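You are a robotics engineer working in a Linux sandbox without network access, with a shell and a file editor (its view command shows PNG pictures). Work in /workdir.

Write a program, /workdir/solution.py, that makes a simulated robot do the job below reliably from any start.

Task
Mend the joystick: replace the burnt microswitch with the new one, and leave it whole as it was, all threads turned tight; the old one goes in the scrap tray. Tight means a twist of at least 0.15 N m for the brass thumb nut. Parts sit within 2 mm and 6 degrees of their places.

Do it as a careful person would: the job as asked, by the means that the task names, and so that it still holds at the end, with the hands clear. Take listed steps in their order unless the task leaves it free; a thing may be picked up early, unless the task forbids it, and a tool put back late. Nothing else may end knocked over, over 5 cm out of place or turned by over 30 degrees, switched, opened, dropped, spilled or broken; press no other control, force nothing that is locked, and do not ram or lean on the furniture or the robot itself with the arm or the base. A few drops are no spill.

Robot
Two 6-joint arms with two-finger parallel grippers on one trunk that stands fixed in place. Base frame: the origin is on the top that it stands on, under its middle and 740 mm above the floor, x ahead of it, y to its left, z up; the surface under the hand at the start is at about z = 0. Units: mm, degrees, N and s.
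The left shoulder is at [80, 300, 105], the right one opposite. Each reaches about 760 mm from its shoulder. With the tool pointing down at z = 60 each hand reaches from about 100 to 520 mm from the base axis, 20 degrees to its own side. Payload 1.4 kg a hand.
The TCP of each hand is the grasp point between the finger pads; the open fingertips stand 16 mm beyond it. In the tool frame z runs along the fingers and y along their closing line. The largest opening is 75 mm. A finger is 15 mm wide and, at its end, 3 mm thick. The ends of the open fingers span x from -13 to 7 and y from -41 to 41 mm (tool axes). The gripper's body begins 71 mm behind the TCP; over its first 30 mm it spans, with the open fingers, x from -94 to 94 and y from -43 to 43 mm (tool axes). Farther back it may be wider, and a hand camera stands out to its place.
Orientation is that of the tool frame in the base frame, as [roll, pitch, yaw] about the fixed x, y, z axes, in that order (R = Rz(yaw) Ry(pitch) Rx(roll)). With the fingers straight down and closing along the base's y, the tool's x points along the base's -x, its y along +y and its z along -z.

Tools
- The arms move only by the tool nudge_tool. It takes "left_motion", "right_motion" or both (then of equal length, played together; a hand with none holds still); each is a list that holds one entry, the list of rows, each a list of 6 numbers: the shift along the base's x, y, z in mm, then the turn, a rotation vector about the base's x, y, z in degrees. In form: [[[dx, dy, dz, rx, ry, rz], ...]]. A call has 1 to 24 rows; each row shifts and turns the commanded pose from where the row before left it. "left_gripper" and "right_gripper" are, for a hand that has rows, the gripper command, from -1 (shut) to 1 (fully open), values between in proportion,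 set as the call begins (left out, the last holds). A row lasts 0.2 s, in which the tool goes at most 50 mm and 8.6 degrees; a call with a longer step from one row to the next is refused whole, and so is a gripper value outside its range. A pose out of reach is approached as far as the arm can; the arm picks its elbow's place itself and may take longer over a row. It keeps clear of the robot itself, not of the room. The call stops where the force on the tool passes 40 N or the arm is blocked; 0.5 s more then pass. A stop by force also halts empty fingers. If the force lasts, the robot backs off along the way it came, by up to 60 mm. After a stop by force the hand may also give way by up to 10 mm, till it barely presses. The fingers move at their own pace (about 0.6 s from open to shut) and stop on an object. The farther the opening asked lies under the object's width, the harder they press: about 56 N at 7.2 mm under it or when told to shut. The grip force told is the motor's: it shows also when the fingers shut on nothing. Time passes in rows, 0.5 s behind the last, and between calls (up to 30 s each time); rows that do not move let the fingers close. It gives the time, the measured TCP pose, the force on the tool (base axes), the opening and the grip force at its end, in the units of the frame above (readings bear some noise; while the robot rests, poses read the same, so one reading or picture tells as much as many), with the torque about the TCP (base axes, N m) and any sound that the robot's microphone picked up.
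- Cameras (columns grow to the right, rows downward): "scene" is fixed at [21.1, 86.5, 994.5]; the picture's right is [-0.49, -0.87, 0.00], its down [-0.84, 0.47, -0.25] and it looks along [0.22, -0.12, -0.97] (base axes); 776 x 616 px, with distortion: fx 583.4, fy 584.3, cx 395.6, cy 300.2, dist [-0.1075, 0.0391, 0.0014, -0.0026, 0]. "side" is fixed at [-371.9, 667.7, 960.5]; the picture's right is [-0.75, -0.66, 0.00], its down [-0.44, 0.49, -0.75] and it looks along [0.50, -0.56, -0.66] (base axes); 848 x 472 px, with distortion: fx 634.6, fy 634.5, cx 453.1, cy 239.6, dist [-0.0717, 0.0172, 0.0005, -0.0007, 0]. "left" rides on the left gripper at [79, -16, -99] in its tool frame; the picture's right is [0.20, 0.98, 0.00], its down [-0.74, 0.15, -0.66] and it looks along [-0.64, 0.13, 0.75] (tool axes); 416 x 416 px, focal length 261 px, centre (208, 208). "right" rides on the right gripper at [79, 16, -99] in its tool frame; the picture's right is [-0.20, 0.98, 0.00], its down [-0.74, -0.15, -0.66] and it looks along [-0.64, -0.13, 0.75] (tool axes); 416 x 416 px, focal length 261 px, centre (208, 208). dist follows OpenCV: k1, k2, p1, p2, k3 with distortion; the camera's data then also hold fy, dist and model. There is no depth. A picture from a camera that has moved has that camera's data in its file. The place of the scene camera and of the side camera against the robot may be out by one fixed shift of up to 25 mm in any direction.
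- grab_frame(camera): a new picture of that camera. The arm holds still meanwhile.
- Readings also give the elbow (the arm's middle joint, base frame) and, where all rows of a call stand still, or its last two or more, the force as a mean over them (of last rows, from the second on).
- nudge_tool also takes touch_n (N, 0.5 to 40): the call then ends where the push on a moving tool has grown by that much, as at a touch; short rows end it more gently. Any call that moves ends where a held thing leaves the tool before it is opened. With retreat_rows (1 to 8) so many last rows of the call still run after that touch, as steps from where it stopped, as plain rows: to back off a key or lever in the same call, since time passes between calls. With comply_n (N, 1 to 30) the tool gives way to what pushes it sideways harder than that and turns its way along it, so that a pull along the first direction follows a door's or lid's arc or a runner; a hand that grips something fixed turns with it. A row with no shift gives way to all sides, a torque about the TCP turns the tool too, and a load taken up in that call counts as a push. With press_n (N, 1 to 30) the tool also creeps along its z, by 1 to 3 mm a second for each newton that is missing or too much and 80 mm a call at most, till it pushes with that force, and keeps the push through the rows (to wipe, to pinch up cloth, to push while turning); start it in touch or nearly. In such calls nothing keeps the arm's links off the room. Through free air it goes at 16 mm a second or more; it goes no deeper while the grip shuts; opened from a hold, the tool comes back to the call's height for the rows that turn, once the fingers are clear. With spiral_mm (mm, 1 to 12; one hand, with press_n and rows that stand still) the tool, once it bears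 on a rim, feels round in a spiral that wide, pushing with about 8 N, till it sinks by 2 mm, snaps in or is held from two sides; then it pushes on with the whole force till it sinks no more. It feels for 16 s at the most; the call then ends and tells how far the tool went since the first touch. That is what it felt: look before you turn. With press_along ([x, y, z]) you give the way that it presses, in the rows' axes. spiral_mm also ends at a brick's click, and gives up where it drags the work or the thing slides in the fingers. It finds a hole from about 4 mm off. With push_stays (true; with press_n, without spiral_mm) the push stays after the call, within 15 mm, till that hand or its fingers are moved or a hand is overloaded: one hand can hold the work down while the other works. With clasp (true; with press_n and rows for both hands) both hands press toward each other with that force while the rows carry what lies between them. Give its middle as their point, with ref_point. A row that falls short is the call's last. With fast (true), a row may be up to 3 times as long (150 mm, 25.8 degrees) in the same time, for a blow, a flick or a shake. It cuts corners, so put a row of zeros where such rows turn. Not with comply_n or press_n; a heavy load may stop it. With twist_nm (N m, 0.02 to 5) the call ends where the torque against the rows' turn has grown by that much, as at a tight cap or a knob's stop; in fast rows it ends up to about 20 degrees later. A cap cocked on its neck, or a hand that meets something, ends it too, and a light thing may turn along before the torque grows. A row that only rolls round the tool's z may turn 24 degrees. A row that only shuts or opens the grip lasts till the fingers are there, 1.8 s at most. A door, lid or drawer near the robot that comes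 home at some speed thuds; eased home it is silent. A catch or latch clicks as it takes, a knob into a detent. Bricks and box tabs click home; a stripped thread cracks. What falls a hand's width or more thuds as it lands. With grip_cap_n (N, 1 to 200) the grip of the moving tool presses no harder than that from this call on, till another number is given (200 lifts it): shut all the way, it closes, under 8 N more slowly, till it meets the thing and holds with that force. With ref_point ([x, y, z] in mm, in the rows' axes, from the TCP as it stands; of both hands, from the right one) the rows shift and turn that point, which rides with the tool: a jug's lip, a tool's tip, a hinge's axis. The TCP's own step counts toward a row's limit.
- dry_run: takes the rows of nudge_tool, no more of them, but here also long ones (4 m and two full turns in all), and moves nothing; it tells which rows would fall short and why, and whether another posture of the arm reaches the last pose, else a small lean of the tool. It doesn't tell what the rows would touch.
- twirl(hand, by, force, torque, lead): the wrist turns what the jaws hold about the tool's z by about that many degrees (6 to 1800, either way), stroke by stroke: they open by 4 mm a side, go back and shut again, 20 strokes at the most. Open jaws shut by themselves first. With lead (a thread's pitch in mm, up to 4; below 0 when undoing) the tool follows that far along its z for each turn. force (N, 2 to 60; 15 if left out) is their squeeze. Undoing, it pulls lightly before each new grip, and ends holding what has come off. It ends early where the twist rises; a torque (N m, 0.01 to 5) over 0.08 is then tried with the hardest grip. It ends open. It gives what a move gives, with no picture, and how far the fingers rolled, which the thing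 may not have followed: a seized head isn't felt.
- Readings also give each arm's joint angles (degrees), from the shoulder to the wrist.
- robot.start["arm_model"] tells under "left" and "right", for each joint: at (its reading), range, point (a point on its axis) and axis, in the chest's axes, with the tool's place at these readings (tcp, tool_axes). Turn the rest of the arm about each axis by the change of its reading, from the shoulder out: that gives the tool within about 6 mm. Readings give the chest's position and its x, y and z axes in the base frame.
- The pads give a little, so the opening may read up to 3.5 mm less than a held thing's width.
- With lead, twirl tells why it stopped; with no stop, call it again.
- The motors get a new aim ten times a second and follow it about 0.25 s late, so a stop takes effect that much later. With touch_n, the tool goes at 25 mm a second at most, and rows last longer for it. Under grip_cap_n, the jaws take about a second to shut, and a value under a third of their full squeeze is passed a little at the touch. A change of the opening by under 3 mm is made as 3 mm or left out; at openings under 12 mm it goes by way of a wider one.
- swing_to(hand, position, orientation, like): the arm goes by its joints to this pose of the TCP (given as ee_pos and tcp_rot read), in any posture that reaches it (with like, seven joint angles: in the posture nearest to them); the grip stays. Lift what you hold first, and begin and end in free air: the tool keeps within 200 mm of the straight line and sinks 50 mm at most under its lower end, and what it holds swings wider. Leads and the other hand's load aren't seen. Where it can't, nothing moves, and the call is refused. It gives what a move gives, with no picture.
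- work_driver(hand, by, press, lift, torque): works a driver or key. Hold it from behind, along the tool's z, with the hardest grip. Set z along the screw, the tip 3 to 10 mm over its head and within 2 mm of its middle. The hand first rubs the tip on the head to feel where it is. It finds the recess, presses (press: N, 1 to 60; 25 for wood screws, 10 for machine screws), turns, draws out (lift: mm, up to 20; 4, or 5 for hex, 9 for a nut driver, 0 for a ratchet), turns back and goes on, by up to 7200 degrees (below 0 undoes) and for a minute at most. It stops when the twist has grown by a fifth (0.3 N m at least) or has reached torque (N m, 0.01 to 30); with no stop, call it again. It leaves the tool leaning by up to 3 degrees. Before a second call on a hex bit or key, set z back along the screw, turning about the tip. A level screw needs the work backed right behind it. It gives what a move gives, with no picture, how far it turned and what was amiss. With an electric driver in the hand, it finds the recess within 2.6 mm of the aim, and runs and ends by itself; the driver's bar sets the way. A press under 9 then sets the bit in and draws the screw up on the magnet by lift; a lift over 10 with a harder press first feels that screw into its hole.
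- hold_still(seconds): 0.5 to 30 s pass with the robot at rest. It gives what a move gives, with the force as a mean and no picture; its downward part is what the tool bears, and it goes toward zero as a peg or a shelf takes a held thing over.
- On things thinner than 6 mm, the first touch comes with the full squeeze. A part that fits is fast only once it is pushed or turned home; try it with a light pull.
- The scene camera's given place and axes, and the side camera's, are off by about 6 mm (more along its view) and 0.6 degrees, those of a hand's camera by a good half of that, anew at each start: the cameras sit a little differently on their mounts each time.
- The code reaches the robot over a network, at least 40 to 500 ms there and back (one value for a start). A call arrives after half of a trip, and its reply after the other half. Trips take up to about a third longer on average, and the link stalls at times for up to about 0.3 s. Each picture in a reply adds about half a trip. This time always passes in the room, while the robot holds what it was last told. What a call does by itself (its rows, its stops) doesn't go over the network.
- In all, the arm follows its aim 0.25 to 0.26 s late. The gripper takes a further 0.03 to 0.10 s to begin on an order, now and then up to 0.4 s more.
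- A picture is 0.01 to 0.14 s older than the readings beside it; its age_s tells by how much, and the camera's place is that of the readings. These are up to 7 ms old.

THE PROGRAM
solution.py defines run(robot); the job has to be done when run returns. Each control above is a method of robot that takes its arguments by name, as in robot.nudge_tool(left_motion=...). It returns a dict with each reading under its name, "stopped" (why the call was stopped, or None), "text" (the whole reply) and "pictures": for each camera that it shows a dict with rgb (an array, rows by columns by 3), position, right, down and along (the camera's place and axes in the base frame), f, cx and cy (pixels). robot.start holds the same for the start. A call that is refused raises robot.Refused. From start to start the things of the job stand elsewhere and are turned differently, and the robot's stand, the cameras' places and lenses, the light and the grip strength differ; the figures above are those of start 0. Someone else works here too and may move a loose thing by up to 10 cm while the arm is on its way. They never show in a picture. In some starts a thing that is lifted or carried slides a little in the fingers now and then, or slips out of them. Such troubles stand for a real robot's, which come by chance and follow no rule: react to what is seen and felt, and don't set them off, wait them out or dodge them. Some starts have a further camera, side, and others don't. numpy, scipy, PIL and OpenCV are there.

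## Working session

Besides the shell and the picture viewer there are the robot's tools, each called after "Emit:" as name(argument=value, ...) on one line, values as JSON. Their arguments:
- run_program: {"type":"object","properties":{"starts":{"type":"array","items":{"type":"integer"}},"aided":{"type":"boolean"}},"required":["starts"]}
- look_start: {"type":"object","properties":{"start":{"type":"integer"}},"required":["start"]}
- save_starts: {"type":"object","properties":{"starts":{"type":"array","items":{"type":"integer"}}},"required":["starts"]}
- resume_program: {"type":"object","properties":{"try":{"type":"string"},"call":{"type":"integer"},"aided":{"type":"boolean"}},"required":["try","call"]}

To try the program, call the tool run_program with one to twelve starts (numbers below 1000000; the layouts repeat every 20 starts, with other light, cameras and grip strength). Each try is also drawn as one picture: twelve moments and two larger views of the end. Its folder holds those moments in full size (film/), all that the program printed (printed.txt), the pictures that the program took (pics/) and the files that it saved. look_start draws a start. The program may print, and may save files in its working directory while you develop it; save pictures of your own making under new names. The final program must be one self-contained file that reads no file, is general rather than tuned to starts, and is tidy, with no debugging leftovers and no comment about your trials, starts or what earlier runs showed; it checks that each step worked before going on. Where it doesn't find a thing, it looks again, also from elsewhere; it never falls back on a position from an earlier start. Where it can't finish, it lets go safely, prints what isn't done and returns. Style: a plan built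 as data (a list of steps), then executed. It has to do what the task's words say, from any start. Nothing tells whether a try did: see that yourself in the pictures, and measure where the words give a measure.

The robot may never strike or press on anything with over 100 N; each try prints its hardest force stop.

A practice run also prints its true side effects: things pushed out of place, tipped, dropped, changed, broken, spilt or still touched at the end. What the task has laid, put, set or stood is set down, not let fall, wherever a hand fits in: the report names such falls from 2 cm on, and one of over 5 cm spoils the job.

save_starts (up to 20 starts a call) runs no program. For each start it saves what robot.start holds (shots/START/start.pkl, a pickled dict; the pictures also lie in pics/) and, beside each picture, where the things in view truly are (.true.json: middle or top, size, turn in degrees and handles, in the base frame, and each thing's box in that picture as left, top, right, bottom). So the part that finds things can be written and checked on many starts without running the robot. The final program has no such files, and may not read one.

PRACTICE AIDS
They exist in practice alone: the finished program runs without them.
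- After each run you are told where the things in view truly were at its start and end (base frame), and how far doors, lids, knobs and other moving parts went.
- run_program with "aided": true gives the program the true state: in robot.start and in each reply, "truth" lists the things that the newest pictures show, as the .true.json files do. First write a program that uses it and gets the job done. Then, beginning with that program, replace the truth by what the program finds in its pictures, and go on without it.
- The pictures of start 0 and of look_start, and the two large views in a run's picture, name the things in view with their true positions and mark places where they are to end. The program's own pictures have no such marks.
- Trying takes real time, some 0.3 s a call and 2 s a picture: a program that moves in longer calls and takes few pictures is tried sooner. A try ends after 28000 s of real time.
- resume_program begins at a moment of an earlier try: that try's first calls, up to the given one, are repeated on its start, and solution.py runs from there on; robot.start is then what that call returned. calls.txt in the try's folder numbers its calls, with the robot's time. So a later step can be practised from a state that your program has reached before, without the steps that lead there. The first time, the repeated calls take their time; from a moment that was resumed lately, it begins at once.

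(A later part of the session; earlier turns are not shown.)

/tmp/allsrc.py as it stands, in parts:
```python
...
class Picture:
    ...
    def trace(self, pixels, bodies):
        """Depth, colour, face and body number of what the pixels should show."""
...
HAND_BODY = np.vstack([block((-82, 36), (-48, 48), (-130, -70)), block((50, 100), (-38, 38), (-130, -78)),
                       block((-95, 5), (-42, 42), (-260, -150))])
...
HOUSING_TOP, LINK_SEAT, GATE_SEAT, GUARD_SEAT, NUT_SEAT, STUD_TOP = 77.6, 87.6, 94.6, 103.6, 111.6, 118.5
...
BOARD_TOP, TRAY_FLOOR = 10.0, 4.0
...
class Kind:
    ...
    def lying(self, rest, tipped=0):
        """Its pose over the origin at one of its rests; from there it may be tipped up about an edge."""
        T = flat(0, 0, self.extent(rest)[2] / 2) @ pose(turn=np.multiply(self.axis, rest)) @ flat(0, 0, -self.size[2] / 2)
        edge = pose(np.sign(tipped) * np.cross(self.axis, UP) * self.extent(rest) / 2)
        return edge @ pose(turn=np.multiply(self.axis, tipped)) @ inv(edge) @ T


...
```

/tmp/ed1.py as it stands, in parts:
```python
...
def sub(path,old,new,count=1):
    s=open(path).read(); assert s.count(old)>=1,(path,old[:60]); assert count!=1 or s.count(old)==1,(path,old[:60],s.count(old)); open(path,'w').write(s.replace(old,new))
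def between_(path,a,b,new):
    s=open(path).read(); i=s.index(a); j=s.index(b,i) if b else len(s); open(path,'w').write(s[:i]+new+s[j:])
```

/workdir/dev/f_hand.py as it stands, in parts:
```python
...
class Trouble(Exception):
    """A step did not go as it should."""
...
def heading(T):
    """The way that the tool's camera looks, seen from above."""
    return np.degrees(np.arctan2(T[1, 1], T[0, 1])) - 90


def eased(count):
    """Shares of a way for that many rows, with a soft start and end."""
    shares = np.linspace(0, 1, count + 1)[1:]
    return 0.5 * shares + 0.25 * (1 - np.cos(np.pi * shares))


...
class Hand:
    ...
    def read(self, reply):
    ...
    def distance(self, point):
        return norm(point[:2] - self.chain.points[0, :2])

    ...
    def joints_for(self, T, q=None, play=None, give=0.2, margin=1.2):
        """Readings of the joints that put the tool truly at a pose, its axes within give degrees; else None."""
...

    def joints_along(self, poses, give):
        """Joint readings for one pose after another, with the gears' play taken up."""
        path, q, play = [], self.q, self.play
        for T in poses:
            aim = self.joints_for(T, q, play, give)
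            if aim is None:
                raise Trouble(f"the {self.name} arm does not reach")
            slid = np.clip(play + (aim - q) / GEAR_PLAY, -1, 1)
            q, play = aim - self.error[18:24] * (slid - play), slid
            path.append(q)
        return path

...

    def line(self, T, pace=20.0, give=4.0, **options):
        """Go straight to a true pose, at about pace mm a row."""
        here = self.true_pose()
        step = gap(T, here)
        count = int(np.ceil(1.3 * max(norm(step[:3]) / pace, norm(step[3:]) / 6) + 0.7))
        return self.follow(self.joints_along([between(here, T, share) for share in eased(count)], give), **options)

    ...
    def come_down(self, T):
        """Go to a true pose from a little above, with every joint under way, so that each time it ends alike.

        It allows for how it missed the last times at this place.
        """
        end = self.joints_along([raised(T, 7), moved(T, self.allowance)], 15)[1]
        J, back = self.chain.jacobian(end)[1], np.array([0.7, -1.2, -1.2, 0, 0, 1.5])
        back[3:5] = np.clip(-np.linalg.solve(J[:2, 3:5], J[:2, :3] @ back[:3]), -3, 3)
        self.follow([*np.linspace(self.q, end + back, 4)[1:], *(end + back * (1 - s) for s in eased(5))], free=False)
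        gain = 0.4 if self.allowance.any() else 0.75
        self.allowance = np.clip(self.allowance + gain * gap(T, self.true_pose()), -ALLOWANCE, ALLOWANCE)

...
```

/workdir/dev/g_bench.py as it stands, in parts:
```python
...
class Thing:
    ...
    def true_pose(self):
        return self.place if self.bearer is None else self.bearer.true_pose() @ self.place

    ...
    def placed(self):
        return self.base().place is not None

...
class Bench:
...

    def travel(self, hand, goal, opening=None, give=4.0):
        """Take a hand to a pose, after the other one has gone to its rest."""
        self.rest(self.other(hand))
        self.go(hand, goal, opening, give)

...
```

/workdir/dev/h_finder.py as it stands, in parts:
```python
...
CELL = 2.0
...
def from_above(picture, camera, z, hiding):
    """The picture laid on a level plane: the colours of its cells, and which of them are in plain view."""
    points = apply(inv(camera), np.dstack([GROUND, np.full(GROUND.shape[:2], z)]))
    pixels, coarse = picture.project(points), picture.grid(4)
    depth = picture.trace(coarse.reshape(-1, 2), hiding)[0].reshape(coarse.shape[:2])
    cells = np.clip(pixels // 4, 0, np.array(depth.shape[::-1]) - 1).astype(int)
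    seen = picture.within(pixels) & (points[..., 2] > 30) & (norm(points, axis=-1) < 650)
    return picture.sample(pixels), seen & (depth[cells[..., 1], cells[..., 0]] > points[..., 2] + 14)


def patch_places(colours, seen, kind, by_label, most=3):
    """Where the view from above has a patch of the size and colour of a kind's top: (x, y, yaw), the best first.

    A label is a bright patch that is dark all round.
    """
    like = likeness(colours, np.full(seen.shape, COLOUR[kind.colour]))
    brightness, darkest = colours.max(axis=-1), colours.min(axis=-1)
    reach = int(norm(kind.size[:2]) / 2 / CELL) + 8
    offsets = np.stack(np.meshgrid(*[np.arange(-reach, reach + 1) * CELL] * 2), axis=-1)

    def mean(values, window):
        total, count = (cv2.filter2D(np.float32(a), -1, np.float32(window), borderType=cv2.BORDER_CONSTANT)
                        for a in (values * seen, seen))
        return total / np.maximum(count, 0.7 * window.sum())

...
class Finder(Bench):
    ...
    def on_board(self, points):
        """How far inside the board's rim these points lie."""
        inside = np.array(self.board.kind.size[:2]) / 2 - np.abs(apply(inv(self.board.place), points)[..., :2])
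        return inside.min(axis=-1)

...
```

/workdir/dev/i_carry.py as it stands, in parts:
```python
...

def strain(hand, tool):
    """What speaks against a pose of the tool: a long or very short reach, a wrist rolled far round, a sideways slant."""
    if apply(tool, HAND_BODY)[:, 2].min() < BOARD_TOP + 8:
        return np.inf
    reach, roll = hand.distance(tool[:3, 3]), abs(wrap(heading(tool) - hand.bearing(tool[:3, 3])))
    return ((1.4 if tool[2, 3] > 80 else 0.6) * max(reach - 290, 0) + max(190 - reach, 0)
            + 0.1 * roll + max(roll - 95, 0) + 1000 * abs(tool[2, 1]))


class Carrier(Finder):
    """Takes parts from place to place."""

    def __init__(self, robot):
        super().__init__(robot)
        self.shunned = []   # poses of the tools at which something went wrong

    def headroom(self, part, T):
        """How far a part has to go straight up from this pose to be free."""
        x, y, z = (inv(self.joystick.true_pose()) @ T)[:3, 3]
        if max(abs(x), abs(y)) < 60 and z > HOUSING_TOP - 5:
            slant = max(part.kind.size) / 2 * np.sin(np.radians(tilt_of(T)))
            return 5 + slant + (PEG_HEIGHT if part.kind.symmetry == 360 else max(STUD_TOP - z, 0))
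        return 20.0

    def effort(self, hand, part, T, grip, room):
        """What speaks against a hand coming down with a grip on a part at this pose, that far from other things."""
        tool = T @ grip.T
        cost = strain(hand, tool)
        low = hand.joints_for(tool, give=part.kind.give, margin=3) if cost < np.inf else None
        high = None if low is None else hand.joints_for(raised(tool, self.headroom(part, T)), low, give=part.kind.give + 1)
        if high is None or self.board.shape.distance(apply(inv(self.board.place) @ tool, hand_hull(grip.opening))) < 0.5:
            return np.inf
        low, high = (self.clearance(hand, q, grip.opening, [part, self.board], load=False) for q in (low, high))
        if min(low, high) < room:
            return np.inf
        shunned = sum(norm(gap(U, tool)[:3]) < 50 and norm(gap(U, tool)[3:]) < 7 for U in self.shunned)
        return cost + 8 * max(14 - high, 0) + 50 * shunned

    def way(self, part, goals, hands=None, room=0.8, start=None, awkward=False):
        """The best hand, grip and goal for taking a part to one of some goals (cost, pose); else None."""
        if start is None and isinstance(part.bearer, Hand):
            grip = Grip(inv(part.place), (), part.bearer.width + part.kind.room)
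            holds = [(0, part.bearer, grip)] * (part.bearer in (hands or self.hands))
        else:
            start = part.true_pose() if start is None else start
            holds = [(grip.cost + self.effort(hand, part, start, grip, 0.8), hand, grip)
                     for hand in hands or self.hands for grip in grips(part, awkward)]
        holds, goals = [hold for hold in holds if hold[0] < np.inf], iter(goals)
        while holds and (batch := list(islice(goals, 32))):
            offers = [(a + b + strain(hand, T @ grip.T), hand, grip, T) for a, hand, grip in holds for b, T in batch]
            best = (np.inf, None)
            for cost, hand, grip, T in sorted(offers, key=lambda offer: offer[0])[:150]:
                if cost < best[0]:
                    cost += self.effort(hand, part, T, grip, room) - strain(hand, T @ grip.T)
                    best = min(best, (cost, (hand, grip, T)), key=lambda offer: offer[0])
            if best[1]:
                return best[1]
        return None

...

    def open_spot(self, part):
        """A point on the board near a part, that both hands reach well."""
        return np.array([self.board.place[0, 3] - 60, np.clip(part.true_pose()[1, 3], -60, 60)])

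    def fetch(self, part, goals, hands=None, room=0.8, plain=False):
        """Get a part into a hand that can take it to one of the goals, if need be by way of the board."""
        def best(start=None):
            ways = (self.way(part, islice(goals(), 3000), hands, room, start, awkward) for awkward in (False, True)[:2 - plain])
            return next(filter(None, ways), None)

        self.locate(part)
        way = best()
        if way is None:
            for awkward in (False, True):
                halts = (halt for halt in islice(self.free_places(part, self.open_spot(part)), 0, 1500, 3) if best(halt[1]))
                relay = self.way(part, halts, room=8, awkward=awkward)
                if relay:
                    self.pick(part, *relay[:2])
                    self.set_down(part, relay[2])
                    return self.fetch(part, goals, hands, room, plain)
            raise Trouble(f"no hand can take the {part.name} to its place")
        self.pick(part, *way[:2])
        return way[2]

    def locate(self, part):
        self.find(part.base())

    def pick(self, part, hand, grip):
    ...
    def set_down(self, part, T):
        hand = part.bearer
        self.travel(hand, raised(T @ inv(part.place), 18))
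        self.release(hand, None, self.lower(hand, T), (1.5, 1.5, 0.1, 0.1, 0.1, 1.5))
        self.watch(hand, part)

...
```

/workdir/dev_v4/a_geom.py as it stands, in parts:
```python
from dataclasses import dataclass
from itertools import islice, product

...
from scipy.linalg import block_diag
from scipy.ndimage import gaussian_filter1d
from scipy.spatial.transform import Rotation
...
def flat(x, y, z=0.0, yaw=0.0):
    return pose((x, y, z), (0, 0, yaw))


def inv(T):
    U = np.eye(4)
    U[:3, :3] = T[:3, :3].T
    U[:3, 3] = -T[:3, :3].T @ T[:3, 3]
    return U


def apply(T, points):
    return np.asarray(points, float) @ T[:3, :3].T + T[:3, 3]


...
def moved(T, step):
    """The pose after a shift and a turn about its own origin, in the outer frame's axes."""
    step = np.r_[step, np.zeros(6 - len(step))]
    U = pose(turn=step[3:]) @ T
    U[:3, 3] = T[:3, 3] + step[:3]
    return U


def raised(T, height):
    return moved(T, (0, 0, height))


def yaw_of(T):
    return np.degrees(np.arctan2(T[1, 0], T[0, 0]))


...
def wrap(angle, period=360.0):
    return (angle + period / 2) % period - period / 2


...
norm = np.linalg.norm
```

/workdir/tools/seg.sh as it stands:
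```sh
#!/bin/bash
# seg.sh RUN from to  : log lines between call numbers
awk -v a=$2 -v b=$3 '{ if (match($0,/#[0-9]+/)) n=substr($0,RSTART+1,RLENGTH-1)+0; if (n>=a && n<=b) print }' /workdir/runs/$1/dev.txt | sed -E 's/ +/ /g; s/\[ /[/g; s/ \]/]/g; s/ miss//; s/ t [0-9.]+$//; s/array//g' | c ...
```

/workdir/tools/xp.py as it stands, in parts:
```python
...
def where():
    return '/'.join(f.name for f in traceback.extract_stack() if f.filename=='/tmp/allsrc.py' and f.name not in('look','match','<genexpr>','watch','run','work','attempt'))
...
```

```bash
cd /workdir; head -22 runs/020_start50/dev.txt | cut -c1-250; for d in runs/017*; do echo -n "$d "; tail -1 $d/dev.txt; done; tail -5 runs/016_start29/dev.txt | cut -c1-200; cat tools/rep.py; cat tools/shots.py
```

```text
    go #2 left [230. 290. 200.] -90 miss [ -0.49   1.24   0.76   0.9  -11.23   2.77] t 4.3
    go #4 right [ 230. -290.  200.] 90 miss [ -0.68  -1.04   0.58  -0.91 -10.93  -2.82] t 8.7
    fit #6 sight board 0.90 55 [-25.38  -9.46  -1.36   0.91  -0.59  -4.05]
    fit #6 sight board 0.82 65 [ 1.98  1.14 14.43  0.04 -2.6  -1.08]
    spot #6 survey left joystick []
    spot #6 survey right joystick []
    spot #6 survey left scrap tray []
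    spot #6 survey right scrap tray [('0.57', 249, -222, 10, -90, '0.66', 0, '')]
    spot #6 survey left new switch [('0.62', 5, -105, 10, -119, '0.75', 180, ''), ('0.61', 10, -85, 14, 146, '0.71', -90, ''), ('0.52', 286, 129, 10, 99, '0.79', 0, '')]
    spot #6 survey right new switch [('0.38', 278, 12, 10, -180, '0.48', 0, ''), ('0.34', 535, -252, 14, 56, '0.46', -90, ''), ('0.29', 97, -261, 0, 91, '0.43', 0, '')]
    go #7 right [ 210. -430.  190.] 40 miss [ 1.66 -0.34 -0.4  -2.79 -2.87  0.  ] t 19.4
    go #8 left [230. 290. 200.] -90 miss [ -1.2    0.32   0.44   0.01 -11.52   2.85] t 20.6
    spot #9 find left joystick []
    go #10 left [210. 430. 190.] -40 miss [ 0.69 -0.98 -2.35  2.84 -2.75  0.87] t 24.1
    go #11 right [ 230. -290.  200.] 90 miss [ -2.24   1.22  -1.12  -0.44 -10.61  -4.45] t 26.7
    spot #12 find right joystick []
    go #13 right [ 210. -430.  190.] 40 miss [ 3.31 -0.3   1.15 -3.2  -2.65  1.03] t 30.3
    go #14 left [230. 110. 200.] -90 miss [-0.16 -0.89  1.08 -0.23 -0.09  0.31] t 33.7
    spot #15 find left joystick [('0.72', 253, -13, 10, 0, '0.76', 0, '')]
== close_look joystick #15
    go #16 left [210. 430. 190.] -40 miss [ 0.66 -0.06 -0.7   3.53 -2.73  0.58] t 38.2
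    go #17 right [260.  -3. 171.] 56 miss [-0.1  -1.42  1.54 -0.07  0.25 -0.94] t 42.1
runs/017_start20 END 1014.4 493 cpu 37.718669847
runs/017_start21 END 924.2 394 cpu 90.241219757
runs/017_start22 END 869.2 473 cpu 35.232919848
runs/017_start23 END 535.2 262 cpu 56.687403117
runs/017_start24 END 437.1 218 cpu 21.643122962
runs/017_start27 END 572.4 285 cpu 25.656913123
runs/017_start28 END 404.0 188 cpu 22.977423796
runs/017_start30 END 920.1 462 cpu 34.07481741
runs/017_start31 END 458.7 204 cpu 20.498698189
runs/017_start32 END 427.4 182 cpu 28.118003683
runs/017_start33 END 739.9 396 cpu 27.137535475
runs/017_start39 END 883.4 425 cpu 28.865100005
    fit #393 gauge right nut 0.84 12 [ 0.23 -0.47  1.24  0.02 -0.11 -0.  ]
STEP withdraw None #393 t None
    go #394 right [ 210. -430.  190.] 40 miss [ 0.46  0.38 -0.07 -2.84 -2.54 -0.99] t 792.6
The joystick is mended.
END 792.6 394 cpu 27.785537388
import sys,glob,re
for d in sorted(glob.glob(f'/workdir/runs/{sys.argv[1]}_start*'),key=lambda d:int(d.split('start')[-1])):
    L=open(d+'/dev.txt').read().split('\n'); step=''; out=[]; n=''; last=None
    for l in L:
        m=re.search(r'#(\d+)',l); n=m.group(1) if m else n
        if l.startswith('STEP'): step=' '.join(l.split()[1:3]).replace(' None','')
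        elif l.startswith(('Trouble','CRASH')):
            t=l[9:-1].replace('the ','') if l[0]=='T' else 'CRASH'
            if (step,t)==last: out[-1]+=','+n
            else: out.append(f'[{step}] {t} #{n}')
            last=(step,t)
        elif l.startswith('Not done'): out.append('FAILED')
        elif l.startswith('END'): out.append(' '.join(l.split()[1:3]))
    print(d.split('start')[-1]+':','; '.join(out),'| misses',sum('SINK False 3' in l for l in L))
import sys,os; _d='/tmp/mock/p%d'%os.getpid(); os.makedirs(_d,exist_ok=True); _cwd=os.getcwd(); os.chdir(_d); sys.path.insert(0,'/workdir/tools')
exec(open('/workdir/tools/xp.py').read()); _quiet=print
say=builtins.print
class Dummy:
    def __init__(s,st): s.start=st; s.log=[]
def load(run):
    st,log=pickle.load(open(f'/workdir/runs/{run}/log.pkl','rb')); S=pickle.load(open(f'/workdir/runs/{run}/shots.pkl','rb'))
    for s in S:
        s['data']=log[s['n']-1][2]['pictures'][s['hand']]; s['pic']=Picture(s['data']); s['start']=st
        s['truth']=log[s['n']-1][2].get('truth')
    return st,log,S
def bench(s):
    b=Mender(Dummy(s['start'])); restore(b,s['state']); return b,b.hands[s['hand']=='right'],s['pic']
def overlay(s,names,sc=3,size=None,fitted=True):
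    b,h,pic=bench(s); outs=[]; c=None
    for n in names:
        t=b.named(n); g=b.group(t)
        f=b.match(h,pic,g,(1.5,1.5,1.5,1,1,1.5) if fitted else np.full(6,1e-3)); outs.append(f.outline)
        if c is None: c=pic.project(apply(inv(h.camera()),t.heart()[:3,3]))
    return draw(pic,outs,sc,size and (c[0]-size[0]/2,c[1]-size[1]/2,*size),label=f"{s['tag'][-22:]} {s['n']}")
if __name__=='__main__':
    st,log,S=load(sys.argv[1]); sc=float(sys.argv[3]); box=eval(sys.argv[4])
    sel=[s for s in S if any(a==str(s['n']) or (not a.isdigit() and a in s['tag']) for a in sys.argv[5:])]
    mont([draw(s['pic'],[],sc,box,label=f"{s['tag'][-22:]} {s['n']}") for s in sel],int(sys.argv[2]))
```

```bash
cd /workdir; bash tools/seg.sh 020_start60 204 240 170; grep -n -i "stopped\|blocked" runs/020_start60/dev.txt | cut -c1-260 | head
```

```text
 release #204 [-0.87 0.29 0.23 0.14 0.5 0.24] F [0.7 0.4 -0.9] w 34.2 0.0
 go #205 left [177. 178. 170.] -46 [-0.32 0.11 0.77 -0.06 0.23 0.49]
 spot #206 find left new switch [('0.51', 176, 263, 14, -86, '0.74', 90, ''), ('0.45', 172, 243, 24, -93, '0.63', -90, ''), ('0.38', 270, 82, 24, -134, '0.65', -90, '')]
== close_look new switch #206
 go #207 left [169. 258. 137.] -21 [0.29 0.39 0.18 0.41 -0.14 -0.4]
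 spot #208 close_look left new switch [('0.54', 280, 80, 24, -94, '0.74', -90, ''), ('0.45', 143, 375, 10, -68, '0.55', 180, '')]
 go #209 left [276. 77. 97.] -114 [-0.99 1.01 -2.8 0.1 0.37 0.15]
 spot #210 close_look left new switch [('0.52', 33, -31, 14, 130, '0.54', -90, ''), ('0.44', 30, -46, 14, 96, '0.55', 90, ''), ('0.21', 41, 19, 0, 24, '0.47', 0, '')]
 go #211 left [210. 430. 190.] -40 [-0.87 -0.62 0.3 3.2 -2.24 0.84]
 go #212 right [205. -21. 170.] 63 [-0.99 -1.19 -1.34 0.17 -0.12 0.01]
 spot #213 find right new switch [('0.43', 71, 202, 10, -172, '0.68', 180, ''), ('0.30', 73, 185, 14, -34, '0.43', 90, '')]
== close_look new switch #213
 #214 nudge_tool {'right_gripper': 1.0} None ['right hand out of reach, approached as far as the arm can: row 7 (row 7: the arm would meet the other arm; short by 17.0 mm
 #215 nudge_tool {'right_gripper': 1.0} None ['right hand out of reach, approached as far as the arm can: row 1 (row 1: the arm would meet the other arm; short by 19.0 mm
Trouble: the right arm was stopped on its way
 #216 nudge_tool {'right_gripper': 1.0} None ['right hand out of reach, approached as far as the arm can: row 1 (row 1: the arm would meet the other arm; short by 14.0 mm
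 #217 nudge_tool {'right_gripper': 1.0} None ['right hand out of reach, approached as far as the arm can: row 1 (row 1: the arm would meet the other arm; short by 16.0 mm
Trouble: the right arm was stopped on its way
 #218 nudge_tool {'right_gripper': 1.0} None ['right hand out of reach, approached as far as the arm can: row 1 (row 1: the arm would meet the other arm; short by 16.0 mm
 #219 nudge_tool {'right_gripper': 1.0} None ['right hand out of reach, approached as far as the arm can: row 1 (row 1: the arm would meet the other arm; short by 16.0 mm
Trouble: the right arm was stopped on its way
RESULT new switch expected -90 [262. 89. 24.] found -90 [71. 202. 10.] True [('micros', [265.0, 93.0, 24.0], 94.0, 90), ('micros', [274.0, -10.0, 93.0], -90.0, 0), ('burn
== turn_over new switch #219
== pick new switch #219 left
 go #220 right [210. -430. 190.] 40 [-0.62 -0.24 -2.28 -3.78 -2.93 -0.14]
 go #221 left [272. 98. 75.] -135 [0.35 1.25 -1.34 0.06 0.15 0.2]
 fit #222 sight new switch 0.81 58 [0.36 0.83 -0.31 1.95 -0.11 -0.02]
 come_down #223 [0.76 0.1 1.81 -0.16 -0.08 0.1] F [-0.3 -1. 0.6] w 34.6 0.1
 come_down #224 [0.31 0.04 0.87 0.25 -0.13 0.12] F [0.3 -0.1 0.5] w 34.6 0.1
 fit #225 sight new switch 0.82 70 [0.14 0.54 0.84 1.53 -0.1 -0.02]
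 come_down #226 [-0.85 -0.48 -0.55 -0.05 0.09 -0.06] F [-0.7 0.4 -0.2] w 34.6 0.0
 fit #227 sight new switch 0.81 69 [-0.16 -0.08 0.16 0.48 -0.05 -0.03]
 jaws #228 20.5 23.0 16.4 [0.1 0.6 0.1]
 pick #229 [2.47 -0.57 1.07 -0.3 -0.33 -0.12] F [-0.5 -0.8 -1.1] w 23.0 16.4
 fit #230 watch_held new switch 0.79 52 [0.39 -0.54 -0.47 0.07 -0.01 0.1]
 fit #230 watch_held new switch 0.79 52 [0.39 -0.56 -0.5 0.14 -0.01 0.14]
== set_down new switch #230 (([293.6, 88.5, 24.]), -45)
 go #231 left [284. 98. 52.] -45 [-0.47 -1.34 2.5 -0.21 0.09 -0.19]
 fit #232 watch_held new switch 0.76 49 [0.01 -0.15 -0. 0.07 -0.04 0.11]
 fit #232 watch_held new switch 0.77 50 [0.07 -0.19 0.22 0.07 -0.77 0.18]
 lower #233 [-0.16 1.25 -0.8 0.36 0.25 -0.02] F [0. -0.1 0.8] w 23.0 16.3
 sink #234 [0.86 0.5 2.37 0.2 0.13 -0.05] F [-1.8 1.3 4.3] w 23.0 15.9
 SINK False 1.5
 release #235 [0.14 0.06 -0.16 0.18 0.21 0.03] F [0. -0.6 -1.] w 23.0 16.2
 jaws #236 34.0 34.2 0.0 [-0.3 -0.1 0.]
 release #237 [1.5 -1.13 1.85 -0.4 -0.37 0.09] F [0.7 -0.9 -0.6] w 34.2 0.1
 fit #238 sight new switch 0.77 61 [0.09 0.35 -0.75 -0.54 -0.05 0.01]
== pick new switch #238 right
 go #239 left [210. 430. 190.] -40 [1.59 1.78 0.64 3.18 -3.05 1.26]
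 go #240 right [298. 86. 75.] -225 [-1.37 -0.16 -1.72 -0.16 -0.08 -0.48]
273:Trouble: the right arm was stopped on its way
276:Trouble: the right arm was stopped on its way
279:Trouble: the right arm was stopped on its way
```

```bash
cd /workdir; OMP_NUM_THREADS=1 timeout 300 python3 tools/shots.py 020_start60 3 1.2 "(0,0,416,416)" 86 206 208 210 213 301
```

```text
(no output)
```

View /workdir/out/m.png

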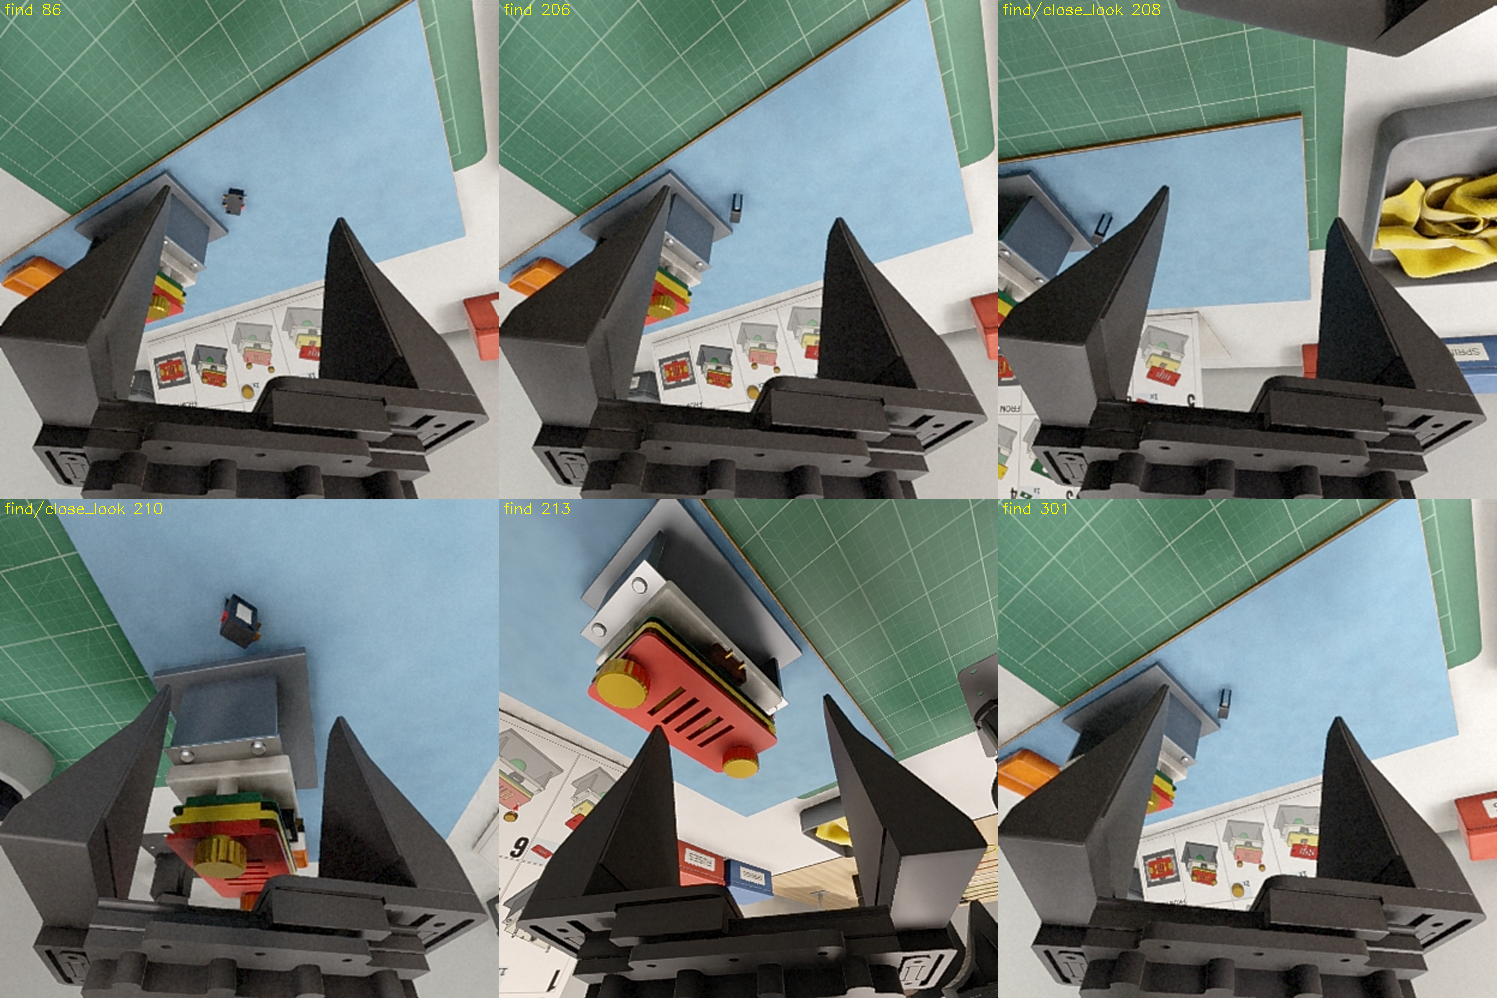

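```bash
cd /workdir; cat tools/plan.py; cat tools/ld.py; cat /tmp/ed1.py | head -20; cat tools/mock.py | head -60; cp -r dev dev_v5
```

```text
# offline check of the motion planning on a layout: perfect sight, kinematic robot
import sys,os; sys.path.insert(0,'/workdir/tools'); os.makedirs('/tmp/mock/'+sys.argv[1],exist_ok=True); os.chdir('/tmp/mock/'+sys.argv[1])
exec(open('/workdir/tools/xp.py').read())
from mock import Mock
n=int(sys.argv[1]); L=Log(Mock(n)); b=Mender(L)
tr=list({(t['name'],t['centre'][2]<50):t for f in glob.glob(f'/workdir/shots/{n}/pics/*.true.json') for t in json.load(open(f))['things'] if 'centre' in t}.values())
c=[t['centre'] for t in tr if t['name']=='dust guard'][0]
b.joystick.hand_to(None,flat(c[0],c[1],10)); b.board.hand_to(None,flat(c[0]+72,c[1])); b.beyond.hand_to(None,b.board.place)
new=b.named('new switch')
for t in tr:
    if t['name']=='scrap tray': b.tray.hand_to(None,flat(*t['centre'][:2],10,t['yaw']))
    if t['name']=='microswitch' and t['centre'][2]<50: new.hand_to(None,flat(*t['centre'][:2],t['centre'][2]-5,t['yaw']))
if b.tray.lost: b.tray.hand_to(None,flat(c[0]-8,c[1]-215,10))
if new.lost: new.hand_to(None,flat(c[0]-50,c[1]+160,10,77))
Bench.match=lambda s,h,p,g,d: Fit(np.eye(4),.9,50,np.zeros(6),np.zeros((6,6)),np.zeros(6))
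Hand.look=lambda s:None
for h in b.hands: h.lag[:]=0; h.learn_lag=lambda *a:None
def sink(s,h,T,short): h.line(T,2.5,free=False); return short>2
Carrier.sink=sink; Mender.work_down=lambda s,h,tool,e: h.line(tool(0),free=False) or True
t0=time.time()
try:
    P=b.beyond.place; b.beyond.place=None
    for h in b.hands: b.rest(h)
    b.beyond.place=P
    order=['left nut','right nut']
    for k in order: b.unscrew(b.named(k))
    for k in ('dust guard','gate plate','link board'): b.park(b.named(k))
    for k,seat in enumerate(SWITCH_SEATS): b.add(*(("burnt switch", BURNT_SWITCH) if k==1 else ("sound switch", SWITCH)),seat,b.joystick)
    new.seat=SWITCH_SEATS[1]
    b.scrap(b.named('burnt switch')); b.mount(new)
    for k in ('link board','gate plate','dust guard'): b.mount(b.named(k))
    b.comes_off=lambda *a:False
    for k in order[::-1]: b.screw_on(b.named(k))
    b.review(); b.withdraw()
    res='ok'
except Exception as e: print(traceback.format_exc()); res=repr(e); TB=e.__traceback__
picks=[l.split() for l in open('dev.txt') if l.startswith('== pick') or l.startswith('== set_down')]
builtins.print(n,c[:2],res,'cpu %.0f'%(time.time()-t0),'t',L.r.r['time_s'],''.join(p[5][0] if p[1]=='pick' else '.' for p in picks))

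if res!='ok' and len(sys.argv)>2:
    tb=TB
    while tb.tb_next: tb=tb.tb_next
    v=tb.tb_frame.f_locals; h=v['hand']; say=builtins.print
    say('ends',[(T[:3,3].round(),round(heading(T)),T[:3,2].round(2),round(r,1)) for T,r,_ in v['ends']],v['best'][0],v['upright'])
    way=[h.q]+v['best'][1]
    for a,c in zip(way,way[1:]):
        for q in np.linspace(a,c,4)[1:]:
            T=h.true_pose(q); P=apply(T,hand_hull(v['opening']))
            say(q.round(),T[:3,3].round(),[(t.name[:8],round(d)) for t in b.things if t.placed() and t is not h.held and (d:=t.shape.distance(apply(inv(t.true_pose()),P)))<14])
import glob,sys,pickle,json
_src=''.join(open(f).read() for f in sorted(glob.glob('/workdir/dev/[a-w]_*.py')))
exec(compile(_src,'/tmp/allsrc.py','exec')); open('/tmp/allsrc.py','w').write(_src)
np.set_printoptions(precision=2,suppress=True,linewidth=220)
def draw(pic,outs,sc=3,box=None,gam=.7,label=''):
    im=(255*np.clip(pic.rgb[...,::-1],0,1)**gam).astype(np.uint8)
    if box is None: box=(0,0,*pic.size)
    x,y,w,h=map(int,box); x=int(np.clip(x,0,pic.size[0]-w)); y=int(np.clip(y,0,pic.size[1]-h))
    im=cv2.resize(im[y:y+h,x:x+w],None,fx=sc,fy=sc,interpolation=cv2.INTER_CUBIC)
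    for k,o in enumerate(outs):
        if o is None or not len(o.at): continue
        g=o.match(np.zeros(len(o.at)),.6)[2]/o.weight
        for a,s,gg in zip(o.at,o.span,g):
            p=((a-.6*s-(x,y)+.5)*sc-.5)*16; q=((a+.6*s-(x,y)+.5)*sc-.5)*16
            cv2.line(im,tuple(p.astype(int)),tuple(q.astype(int)),[(0,255,0),(255,255,0),(255,255,255)][k%3] if gg>.5 else (255,0,255),1,cv2.LINE_AA,4)
    cv2.putText(im,label,(4,14),0,.5,(0,255,255),1)
    return im
def mont(ims,cols,out='/workdir/out/m.png'):
    H=max(i.shape[0] for i in ims);W=max(i.shape[1] for i in ims); rows=-(-len(ims)//cols)
    c=np.zeros((rows*H,cols*W,3),np.uint8)
    for k,i in enumerate(ims): c[k//cols*H:k//cols*H+i.shape[0],k%cols*W:k%cols*W+i.shape[1]]=i
    cv2.imwrite(out,c)
import re
def sub(path,old,new,count=1):
    s=open(path).read(); assert s.count(old)>=1,(path,old[:60]); assert count!=1 or s.count(old)==1,(path,old[:60],s.count(old)); open(path,'w').write(s.replace(old,new))
def between_(path,a,b,new):
    s=open(path).read(); i=s.index(a); j=s.index(b,i) if b else len(s); open(path,'w').write(s[:i]+new+s[j:])
import pickle,sys,runpy,numpy as np,os
sys.path.insert(0,'/workdir/tools')
from kin0 import Arm
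from scipy.spatial.transform import Rotation as Rot
class Mock:
    class Refused(Exception): pass
    def __init__(s,n):
        s.start=pickle.load(open(f'/workdir/shots/{n}/start.pkl','rb')); s.r=dict(s.start)
        s.arm={h:Arm(s.start,h) for h in('left','right')}
        s.q={h:s.arm[h].at.copy() for h in s.arm}; s.T={h:s.arm[h].T0.copy() for h in s.arm}
    def nudge_tool(s,**k):
        r=dict(s.r); r['pictures']={}; r['text']=''; r['stopped']=None
        for h in s.arm:
            if h+'_motion' in k:
                rows=k[h+'_motion'][0]; assert 1<=len(rows)<=24; r['time_s']=round(r['time_s']+.2*len(rows)+.8,1)
                for w in rows:
                    w=np.array(w,float); m=3 if k.get('fast') else 1; assert np.linalg.norm(w[:3])<=50*m and (np.linalg.norm(w[3:])<=8.6*m),w
                    s.T[h][:3,3]+=w[:3]; s.T[h][:3,:3]=Rot.from_rotvec(w[3:],degrees=True).as_matrix()@s.T[h][:3,:3]
                    s.q[h]=s.arm[h].ik(s.T[h],s.q[h])
                r[h+'_ee_pos']=s.T[h][:3,3].round(1).tolist(); r[h+'_tcp_rot']=Rot.from_matrix(s.T[h][:3,:3]).as_euler('xyz',degrees=True).round(1).tolist()
                r[h+'_joint angles']=np.insert(s.q[h],2,0).round(1).tolist()
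                if h+'_gripper' in k: r[h+'_grip_width']=max((k[h+'_gripper']+1)*37.5+2,22); r[h+'_gripper_force']=15
        s.r=r; return r
    def grab_frame(s,camera): return {'pictures':{camera:s.start['pictures'][camera]},'text':'taken','stopped':None}
    def __getattr__(s,n): return lambda **k: dict(s.r)
if __name__=='__main__':
    os.environ['MOCK']=sys.argv[1]; os.makedirs('/tmp/mock',exist_ok=True); os.chdir('/tmp/mock')
    g=runpy.run_path('/workdir/solution.py'); g['run'](Mock(int(sys.argv[1])))
```

```bash
cd /workdir; python3 tools/rep.py 016 | cut -c1-420; python3 tools/rep.py 017 | cut -c1-420
```

```text
20: [park gate] joystick is not where it was #136; [park gate] joystick is nowhere to be seen #176,216,256,296; FAILED; 743.2 297 | misses 0
21: [park link] joystick is not where it was #147; [park link] no clear way for left arm #186,198,200,200; FAILED; 419.4 201 | misses 0
22: [unscrew right] fingers have no hold on right nut #91; [unscrew right] right nut is not on its stud #96; [unscrew right] right nut is nowhere to be seen #169; [mount link] link board slipped out of fingers #317; [mount link] link board is not where it was #325; [screw_on right] fingers have no hold on right nut #424; [screw_on right] right nut is not on its stud #428; [screw_on right] right nut is not where it wa
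23: [mount new] left arm was stopped on its way #195; [mount new] fingers missed new switch #208,223; [mount new] left arm was stopped on its way #227,229; FAILED; 461.9 230 | misses 0
25: 765.3 418 | misses 3
26: 807.9 394 | misses 1
28: [unscrew left] no hand reaches left nut #30,30,30,30,30; FAILED; 73.7 31 | misses 0
29: 792.6 394 | misses 1
32: [park dust] dust guard slipped out of fingers #110; [mount gate] gate plate slipped out of fingers #242; [screw_on left] fingers have no hold on left nut #384,407,420; [review] left nut is not down on guard #482,484,486,488,490; FAILED; 998.9 491 | misses 1
33: [mount new] fingers missed new switch #176,190,204,218,232; FAILED; 427.0 234 | misses 0
36: 786.1 418 | misses 0
39: [scrap burnt] burnt switch is not where it was #180; [scrap burnt] burnt switch is nowhere to be seen #224,254,297; [scrap burnt] no clear way for left arm #336; FAILED; 742.3 336 | misses 0
20: [screw_on left] hand was stopped in turning left nut #427,436; [review] left nut is not down on guard #487; 1014.4 493 | misses 5
21: [park link] joystick is not where it was #157; [park link] joystick is nowhere to be seen #208,266,332,393; FAILED; 924.2 394 | misses 0
22: [mount new] new switch slipped out of fingers #197; [mount new] fingers missed new switch #213; [mount new] new switch slipped out of fingers #228; [screw_on left] left nut is not where it was #381; [screw_on left] hand was stopped in turning left nut #425; 869.2 473 | misses 1
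23: [park link] link board slipped out of fingers #165; [mount new] left arm was stopped on its way #198; [mount link] no hand can take link board to its place #261,261,261,261,261; FAILED; 535.2 262 | misses 0
24: [mount link] link board is not where it was #211; [mount link] no hand can take link board to its place #217,217,217,217; FAILED; 437.1 218 | misses 0
27: [mount dust] dust guard is not where it was #278; [mount dust] no hand can take dust guard to its place #284,284,284,284; FAILED; 572.4 285 | misses 0
28: [unscrew left] left nut slipped out of fingers #53; [unscrew left] left nut is nowhere to be seen #104; [unscrew left] left arm was stopped on its way #126,145; [unscrew left] left nut is nowhere to be seen #187; FAILED; 404.0 188 | misses 0
30: 920.1 462 | misses 6
31: [mount new] left arm was stopped on its way #195,197,199,201,203; FAILED; 458.7 204 | misses 0
32: [mount new] no clear way for left arm #180,180,180,180,180; FAILED; 427.4 182 | misses 0
33: 739.9 396 | misses 1
39: 883.4 425 | misses 3
```

```bash
cd /workdir; cat > /tmp/e1.py <<'EOF'
exec(open('/tmp/ed1.py').read())
p='dev/i_carry.py'
between_(p,'def strain(hand, tool):','class Carrier',
'''def strain(hand, tools):
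    """What speaks against poses of the tool: a long or very short reach, a wrist rolled far round, a sideways slant."""
    x, y = (tools[..., :2, 3] - hand.chain.points[0, :2]).T
    reach, roll, z = np.hypot(x, y), np.abs(wrap(heading(tools) - np.degrees(np.arctan2(y, x)))), tools[..., 2, 3]
    lowest = z + (tools[..., 2, :3] @ HAND_BODY.T).min(axis=-1)
    return (np.where(z > 80, 1.4, 0.6) * np.maximum(reach - 290, 0) + np.maximum(190 - reach, 0) + 0.1 * roll
            + np.maximum(roll - 95, 0) + 1000 * np.abs(tools[..., 2, 1]) + np.where(lowest < BOARD_TOP + 8, np.inf, 0))


''')
sub(p,'''        tool = T @ grip.T
        cost = strain(hand, tool)
        low = hand.joints_for(tool, give=part.kind.give, margin=3) if cost < np.inf else None
        high = None if low is None else hand.joints_for(raised(tool, self.headroom(part, T)), low, give=part.kind.give + 1)
''','''        tool, give = T @ grip.T, part.kind.give if T[2, 3] > HOUSING_TOP else 0.3
        cost = strain(hand, tool)
        low = hand.joints_for(tool, give=give, margin=3) if cost < np.inf else None
        high = None if low is None else hand.joints_for(raised(tool, self.headroom(part, T)), low, give=give + 1)
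''')
between_(p,'        holds, goals = [hold for hold','    def open_spot',
'''        holds, best = [hold for hold in holds if hold[0] < np.inf], (np.inf, None)
        if not (holds and goals):
            return None
        prices, poses = map(np.array, zip(*goals))
        strains = np.array([strain(hand, poses @ grip.T) for _, hand, grip in holds])
        costs = np.array([hold[0] for hold in holds])[:, None] + prices + strains
        sample = np.unique(np.geomspace(1, max(np.isfinite(costs).sum(), 1), 400).round().astype(int)) - 1
        for i, j in zip(*np.unravel_index(np.argsort(costs, axis=None)[sample], costs.shape)):
            if costs[i, j] < best[0]:
                _, hand, grip = holds[i]
                cost = costs[i, j] - strains[i, j] + self.effort(hand, part, poses[j], grip, room)
                best = min(best, (cost, (hand, grip, poses[j])), key=lambda offer: offer[0])
        return best[1]

    def free_places(self, part, near, poses=None):
        """Where on the board a part would lie well apart from all else: (cost, pose), the nearest first and densest.

        The poses, over such a place, are for one that is not to lie as it does now.
        """
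        sx, sy, _ = np.array(self.board.kind.size) / 2
        cells = apply(self.board.place, [(x, y, BOARD_TOP) for x in np.arange(-sx, sx, 12) for y in np.arange(-sy, sy, 15)])
        others = [t for t in self.things if t.placed() and t.bearer is None and t not in (part, self.board, self.beyond)]
        spread = np.linspace(-0.5, 0.5, 7)
        footprint = np.array([(x, y, 0.5) for x in spread for y in spread]) * part.kind.size
        places, used = [], []
        for p in cells[np.argsort(norm(cells[:, :2] - near[:2], axis=1))]:
            if used and norm(used - p, axis=1).min() < 0.4 * len(used):
                continue
            free = [T for T in (flat(*p, yaw_of(self.board.place) + yaw) for yaw in range(0, 180, 45))
                    if self.on_board(apply(T, footprint)).min() > 10 and all(
                        t.shape.distance(apply(inv(t.true_pose()) @ T, footprint)) > (29 if t.kind.leans and not t.kind.large else 14)
                        for t in others)]
            used += [p] * bool(free)
            places += [(norm(p[:2] - near[:2]), T @ flat(0, 0, 0, turn) @ U)
                       for T, turn, U in product(free, (0, 180), poses or [part.kind.lying(part.rest)])]
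        return places

''')
between_(p,'    def fetch(','    def locate',
'''    def fetch(self, part, goals, hands=None, room=0.8, plain=False):
        """Get a part into a hand that can take it to one of the goals, if need be by way of the board."""
        def best(ends, hands=None, room=8, plain=False, start=None):
            ways = (self.way(part, ends, hands, room, start, awkward) for awkward in (False, True)[:2 - plain])
            return next(filter(None, ways), None)

        for _ in range(3):
            self.locate(part)
            ends = goals()
            way = best(ends, hands, room, plain)
            if way:
                self.pick(part, *way[:2])
                return way[2]
            halts = self.free_places(part, self.open_spot(part))[:100:5]
            relay = best(halts) and best([halt for halt in halts if best(ends, hands, room, plain, halt[1])])
            if not relay:
                break
            self.pick(part, *relay[:2])
            self.set_down(part, relay[2])
        raise Trouble(f"no hand can take the {part.name} to its place")

''')
sub('dev/a_geom.py','from itertools import islice, product','from itertools import product')
sub('dev/f_hand.py','np.arctan2(T[1, 1], T[0, 1])','np.arctan2(T[..., 1, 1], T[..., 0, 1])')
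sub('dev/f_hand.py','def line(self, T, pace=20.0, give=4.0, **options):','def line(self, T, pace=20.0, **options):')
sub('dev/f_hand.py','for share in eased(count)], give), **options)','for share in eased(count)]), **options)')
sub('dev/f_hand.py','def joints_along(self, poses, give):','def joints_along(self, poses):')
sub('dev/f_hand.py','aim = self.joints_for(T, q, play, give)','aim = self.joints_for(T, q, play, give=16)')
sub('dev/f_hand.py','moved(T, self.allowance)], 15)[1]','moved(T, self.allowance)])[1]')
import re
for f in ('dev/i_carry.py','dev/j_mend.py'):
    s=open(f).read()
    s=re.sub(r'(hand\.line\(.*?), give=\d+',r'\1',s)
    s=re.sub(r'(joints_along\(.*?), (4|10)\), free',r'\1), free',s)
    s=re.sub(r'(self\.travel\(.*?), give=(10|15)\)',r'\1)',s)
    open(f,'w').write(s)
sub('dev/g_bench.py','def travel(self, hand, goal, opening=None, give=4.0):','def travel(self, hand, goal, opening=None, give=15):')

p='dev/h_finder.py'
sub(p,'''    depth = picture.trace(coarse.reshape(-1, 2), hiding)[0].reshape(coarse.shape[:2])
    cells''','''    depth = minimum_filter(picture.trace(coarse.reshape(-1, 2), hiding)[0].reshape(coarse.shape[:2]), 3)
    cells''')
sub('dev/a_geom.py','import gaussian_filter1d','import gaussian_filter1d, grey_opening, minimum_filter')
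sub(p,'''    brightness, darkest =''','''    like[grey_opening((like > 0.4) | ~seen, int(1.4 * max(kind.size) / CELL))] = 0   # too large to be it
    brightness, darkest =''')
EOF
python3 /tmp/e1.py; grep -n "give" dev/[h-j]_*.py | cut -c1-170; sed -i 's/for _n in (.turn_over./for _n in ("turn_over"/' tools/xp.py
for n in 0 1 2 3; do OMP_NUM_THREADS=1 timeout 500 python3 tools/plan.py $n & if (( n % 2 )); then wait; fi; done
```

```text
dev/h_finder.py:208:            q = hand.joints_for(T, give=25)
dev/h_finder.py:210:                self.travel(hand, T, opening, give=25)
dev/h_finder.py:244:            self.travel(hand, goal, 75, give=35)
dev/i_carry.py:58:        tool, give = T @ grip.T, part.kind.give if T[2, 3] > HOUSING_TOP else 0.3
dev/i_carry.py:60:        low = hand.joints_for(tool, give=give, margin=3) if cost < np.inf else None
dev/i_carry.py:61:        high = None if low is None else hand.joints_for(raised(tool, self.headroom(part, T)), low, give=give + 1)
dev/j_mend.py:199:        for give in (0.3, 2, 4, NUT.give - 1):
dev/j_mend.py:202:                        if hand.joints_for(tool_at(point, yaw), give=give, margin=3.5) is not None]
dev/j_mend.py:204:                    return hand, yaws[0] + give, yaws[-1] - give
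0 [248.0, -10.0] ok cpu 17 t 598.8 l.r.r.r.l.rllrrrl
1 [198.0, -60.0] ok cpu 24 t 641.2 r.r.r.r.r.rl.rrrrrr
2 [248.0, 90.0] ok cpu 16 t 591.2 l.l.l.l.l.lllllll
3 [198.0, -10.0] ok cpu 17 t 586.6 l.r.r.r.l.rrlrrrl
```

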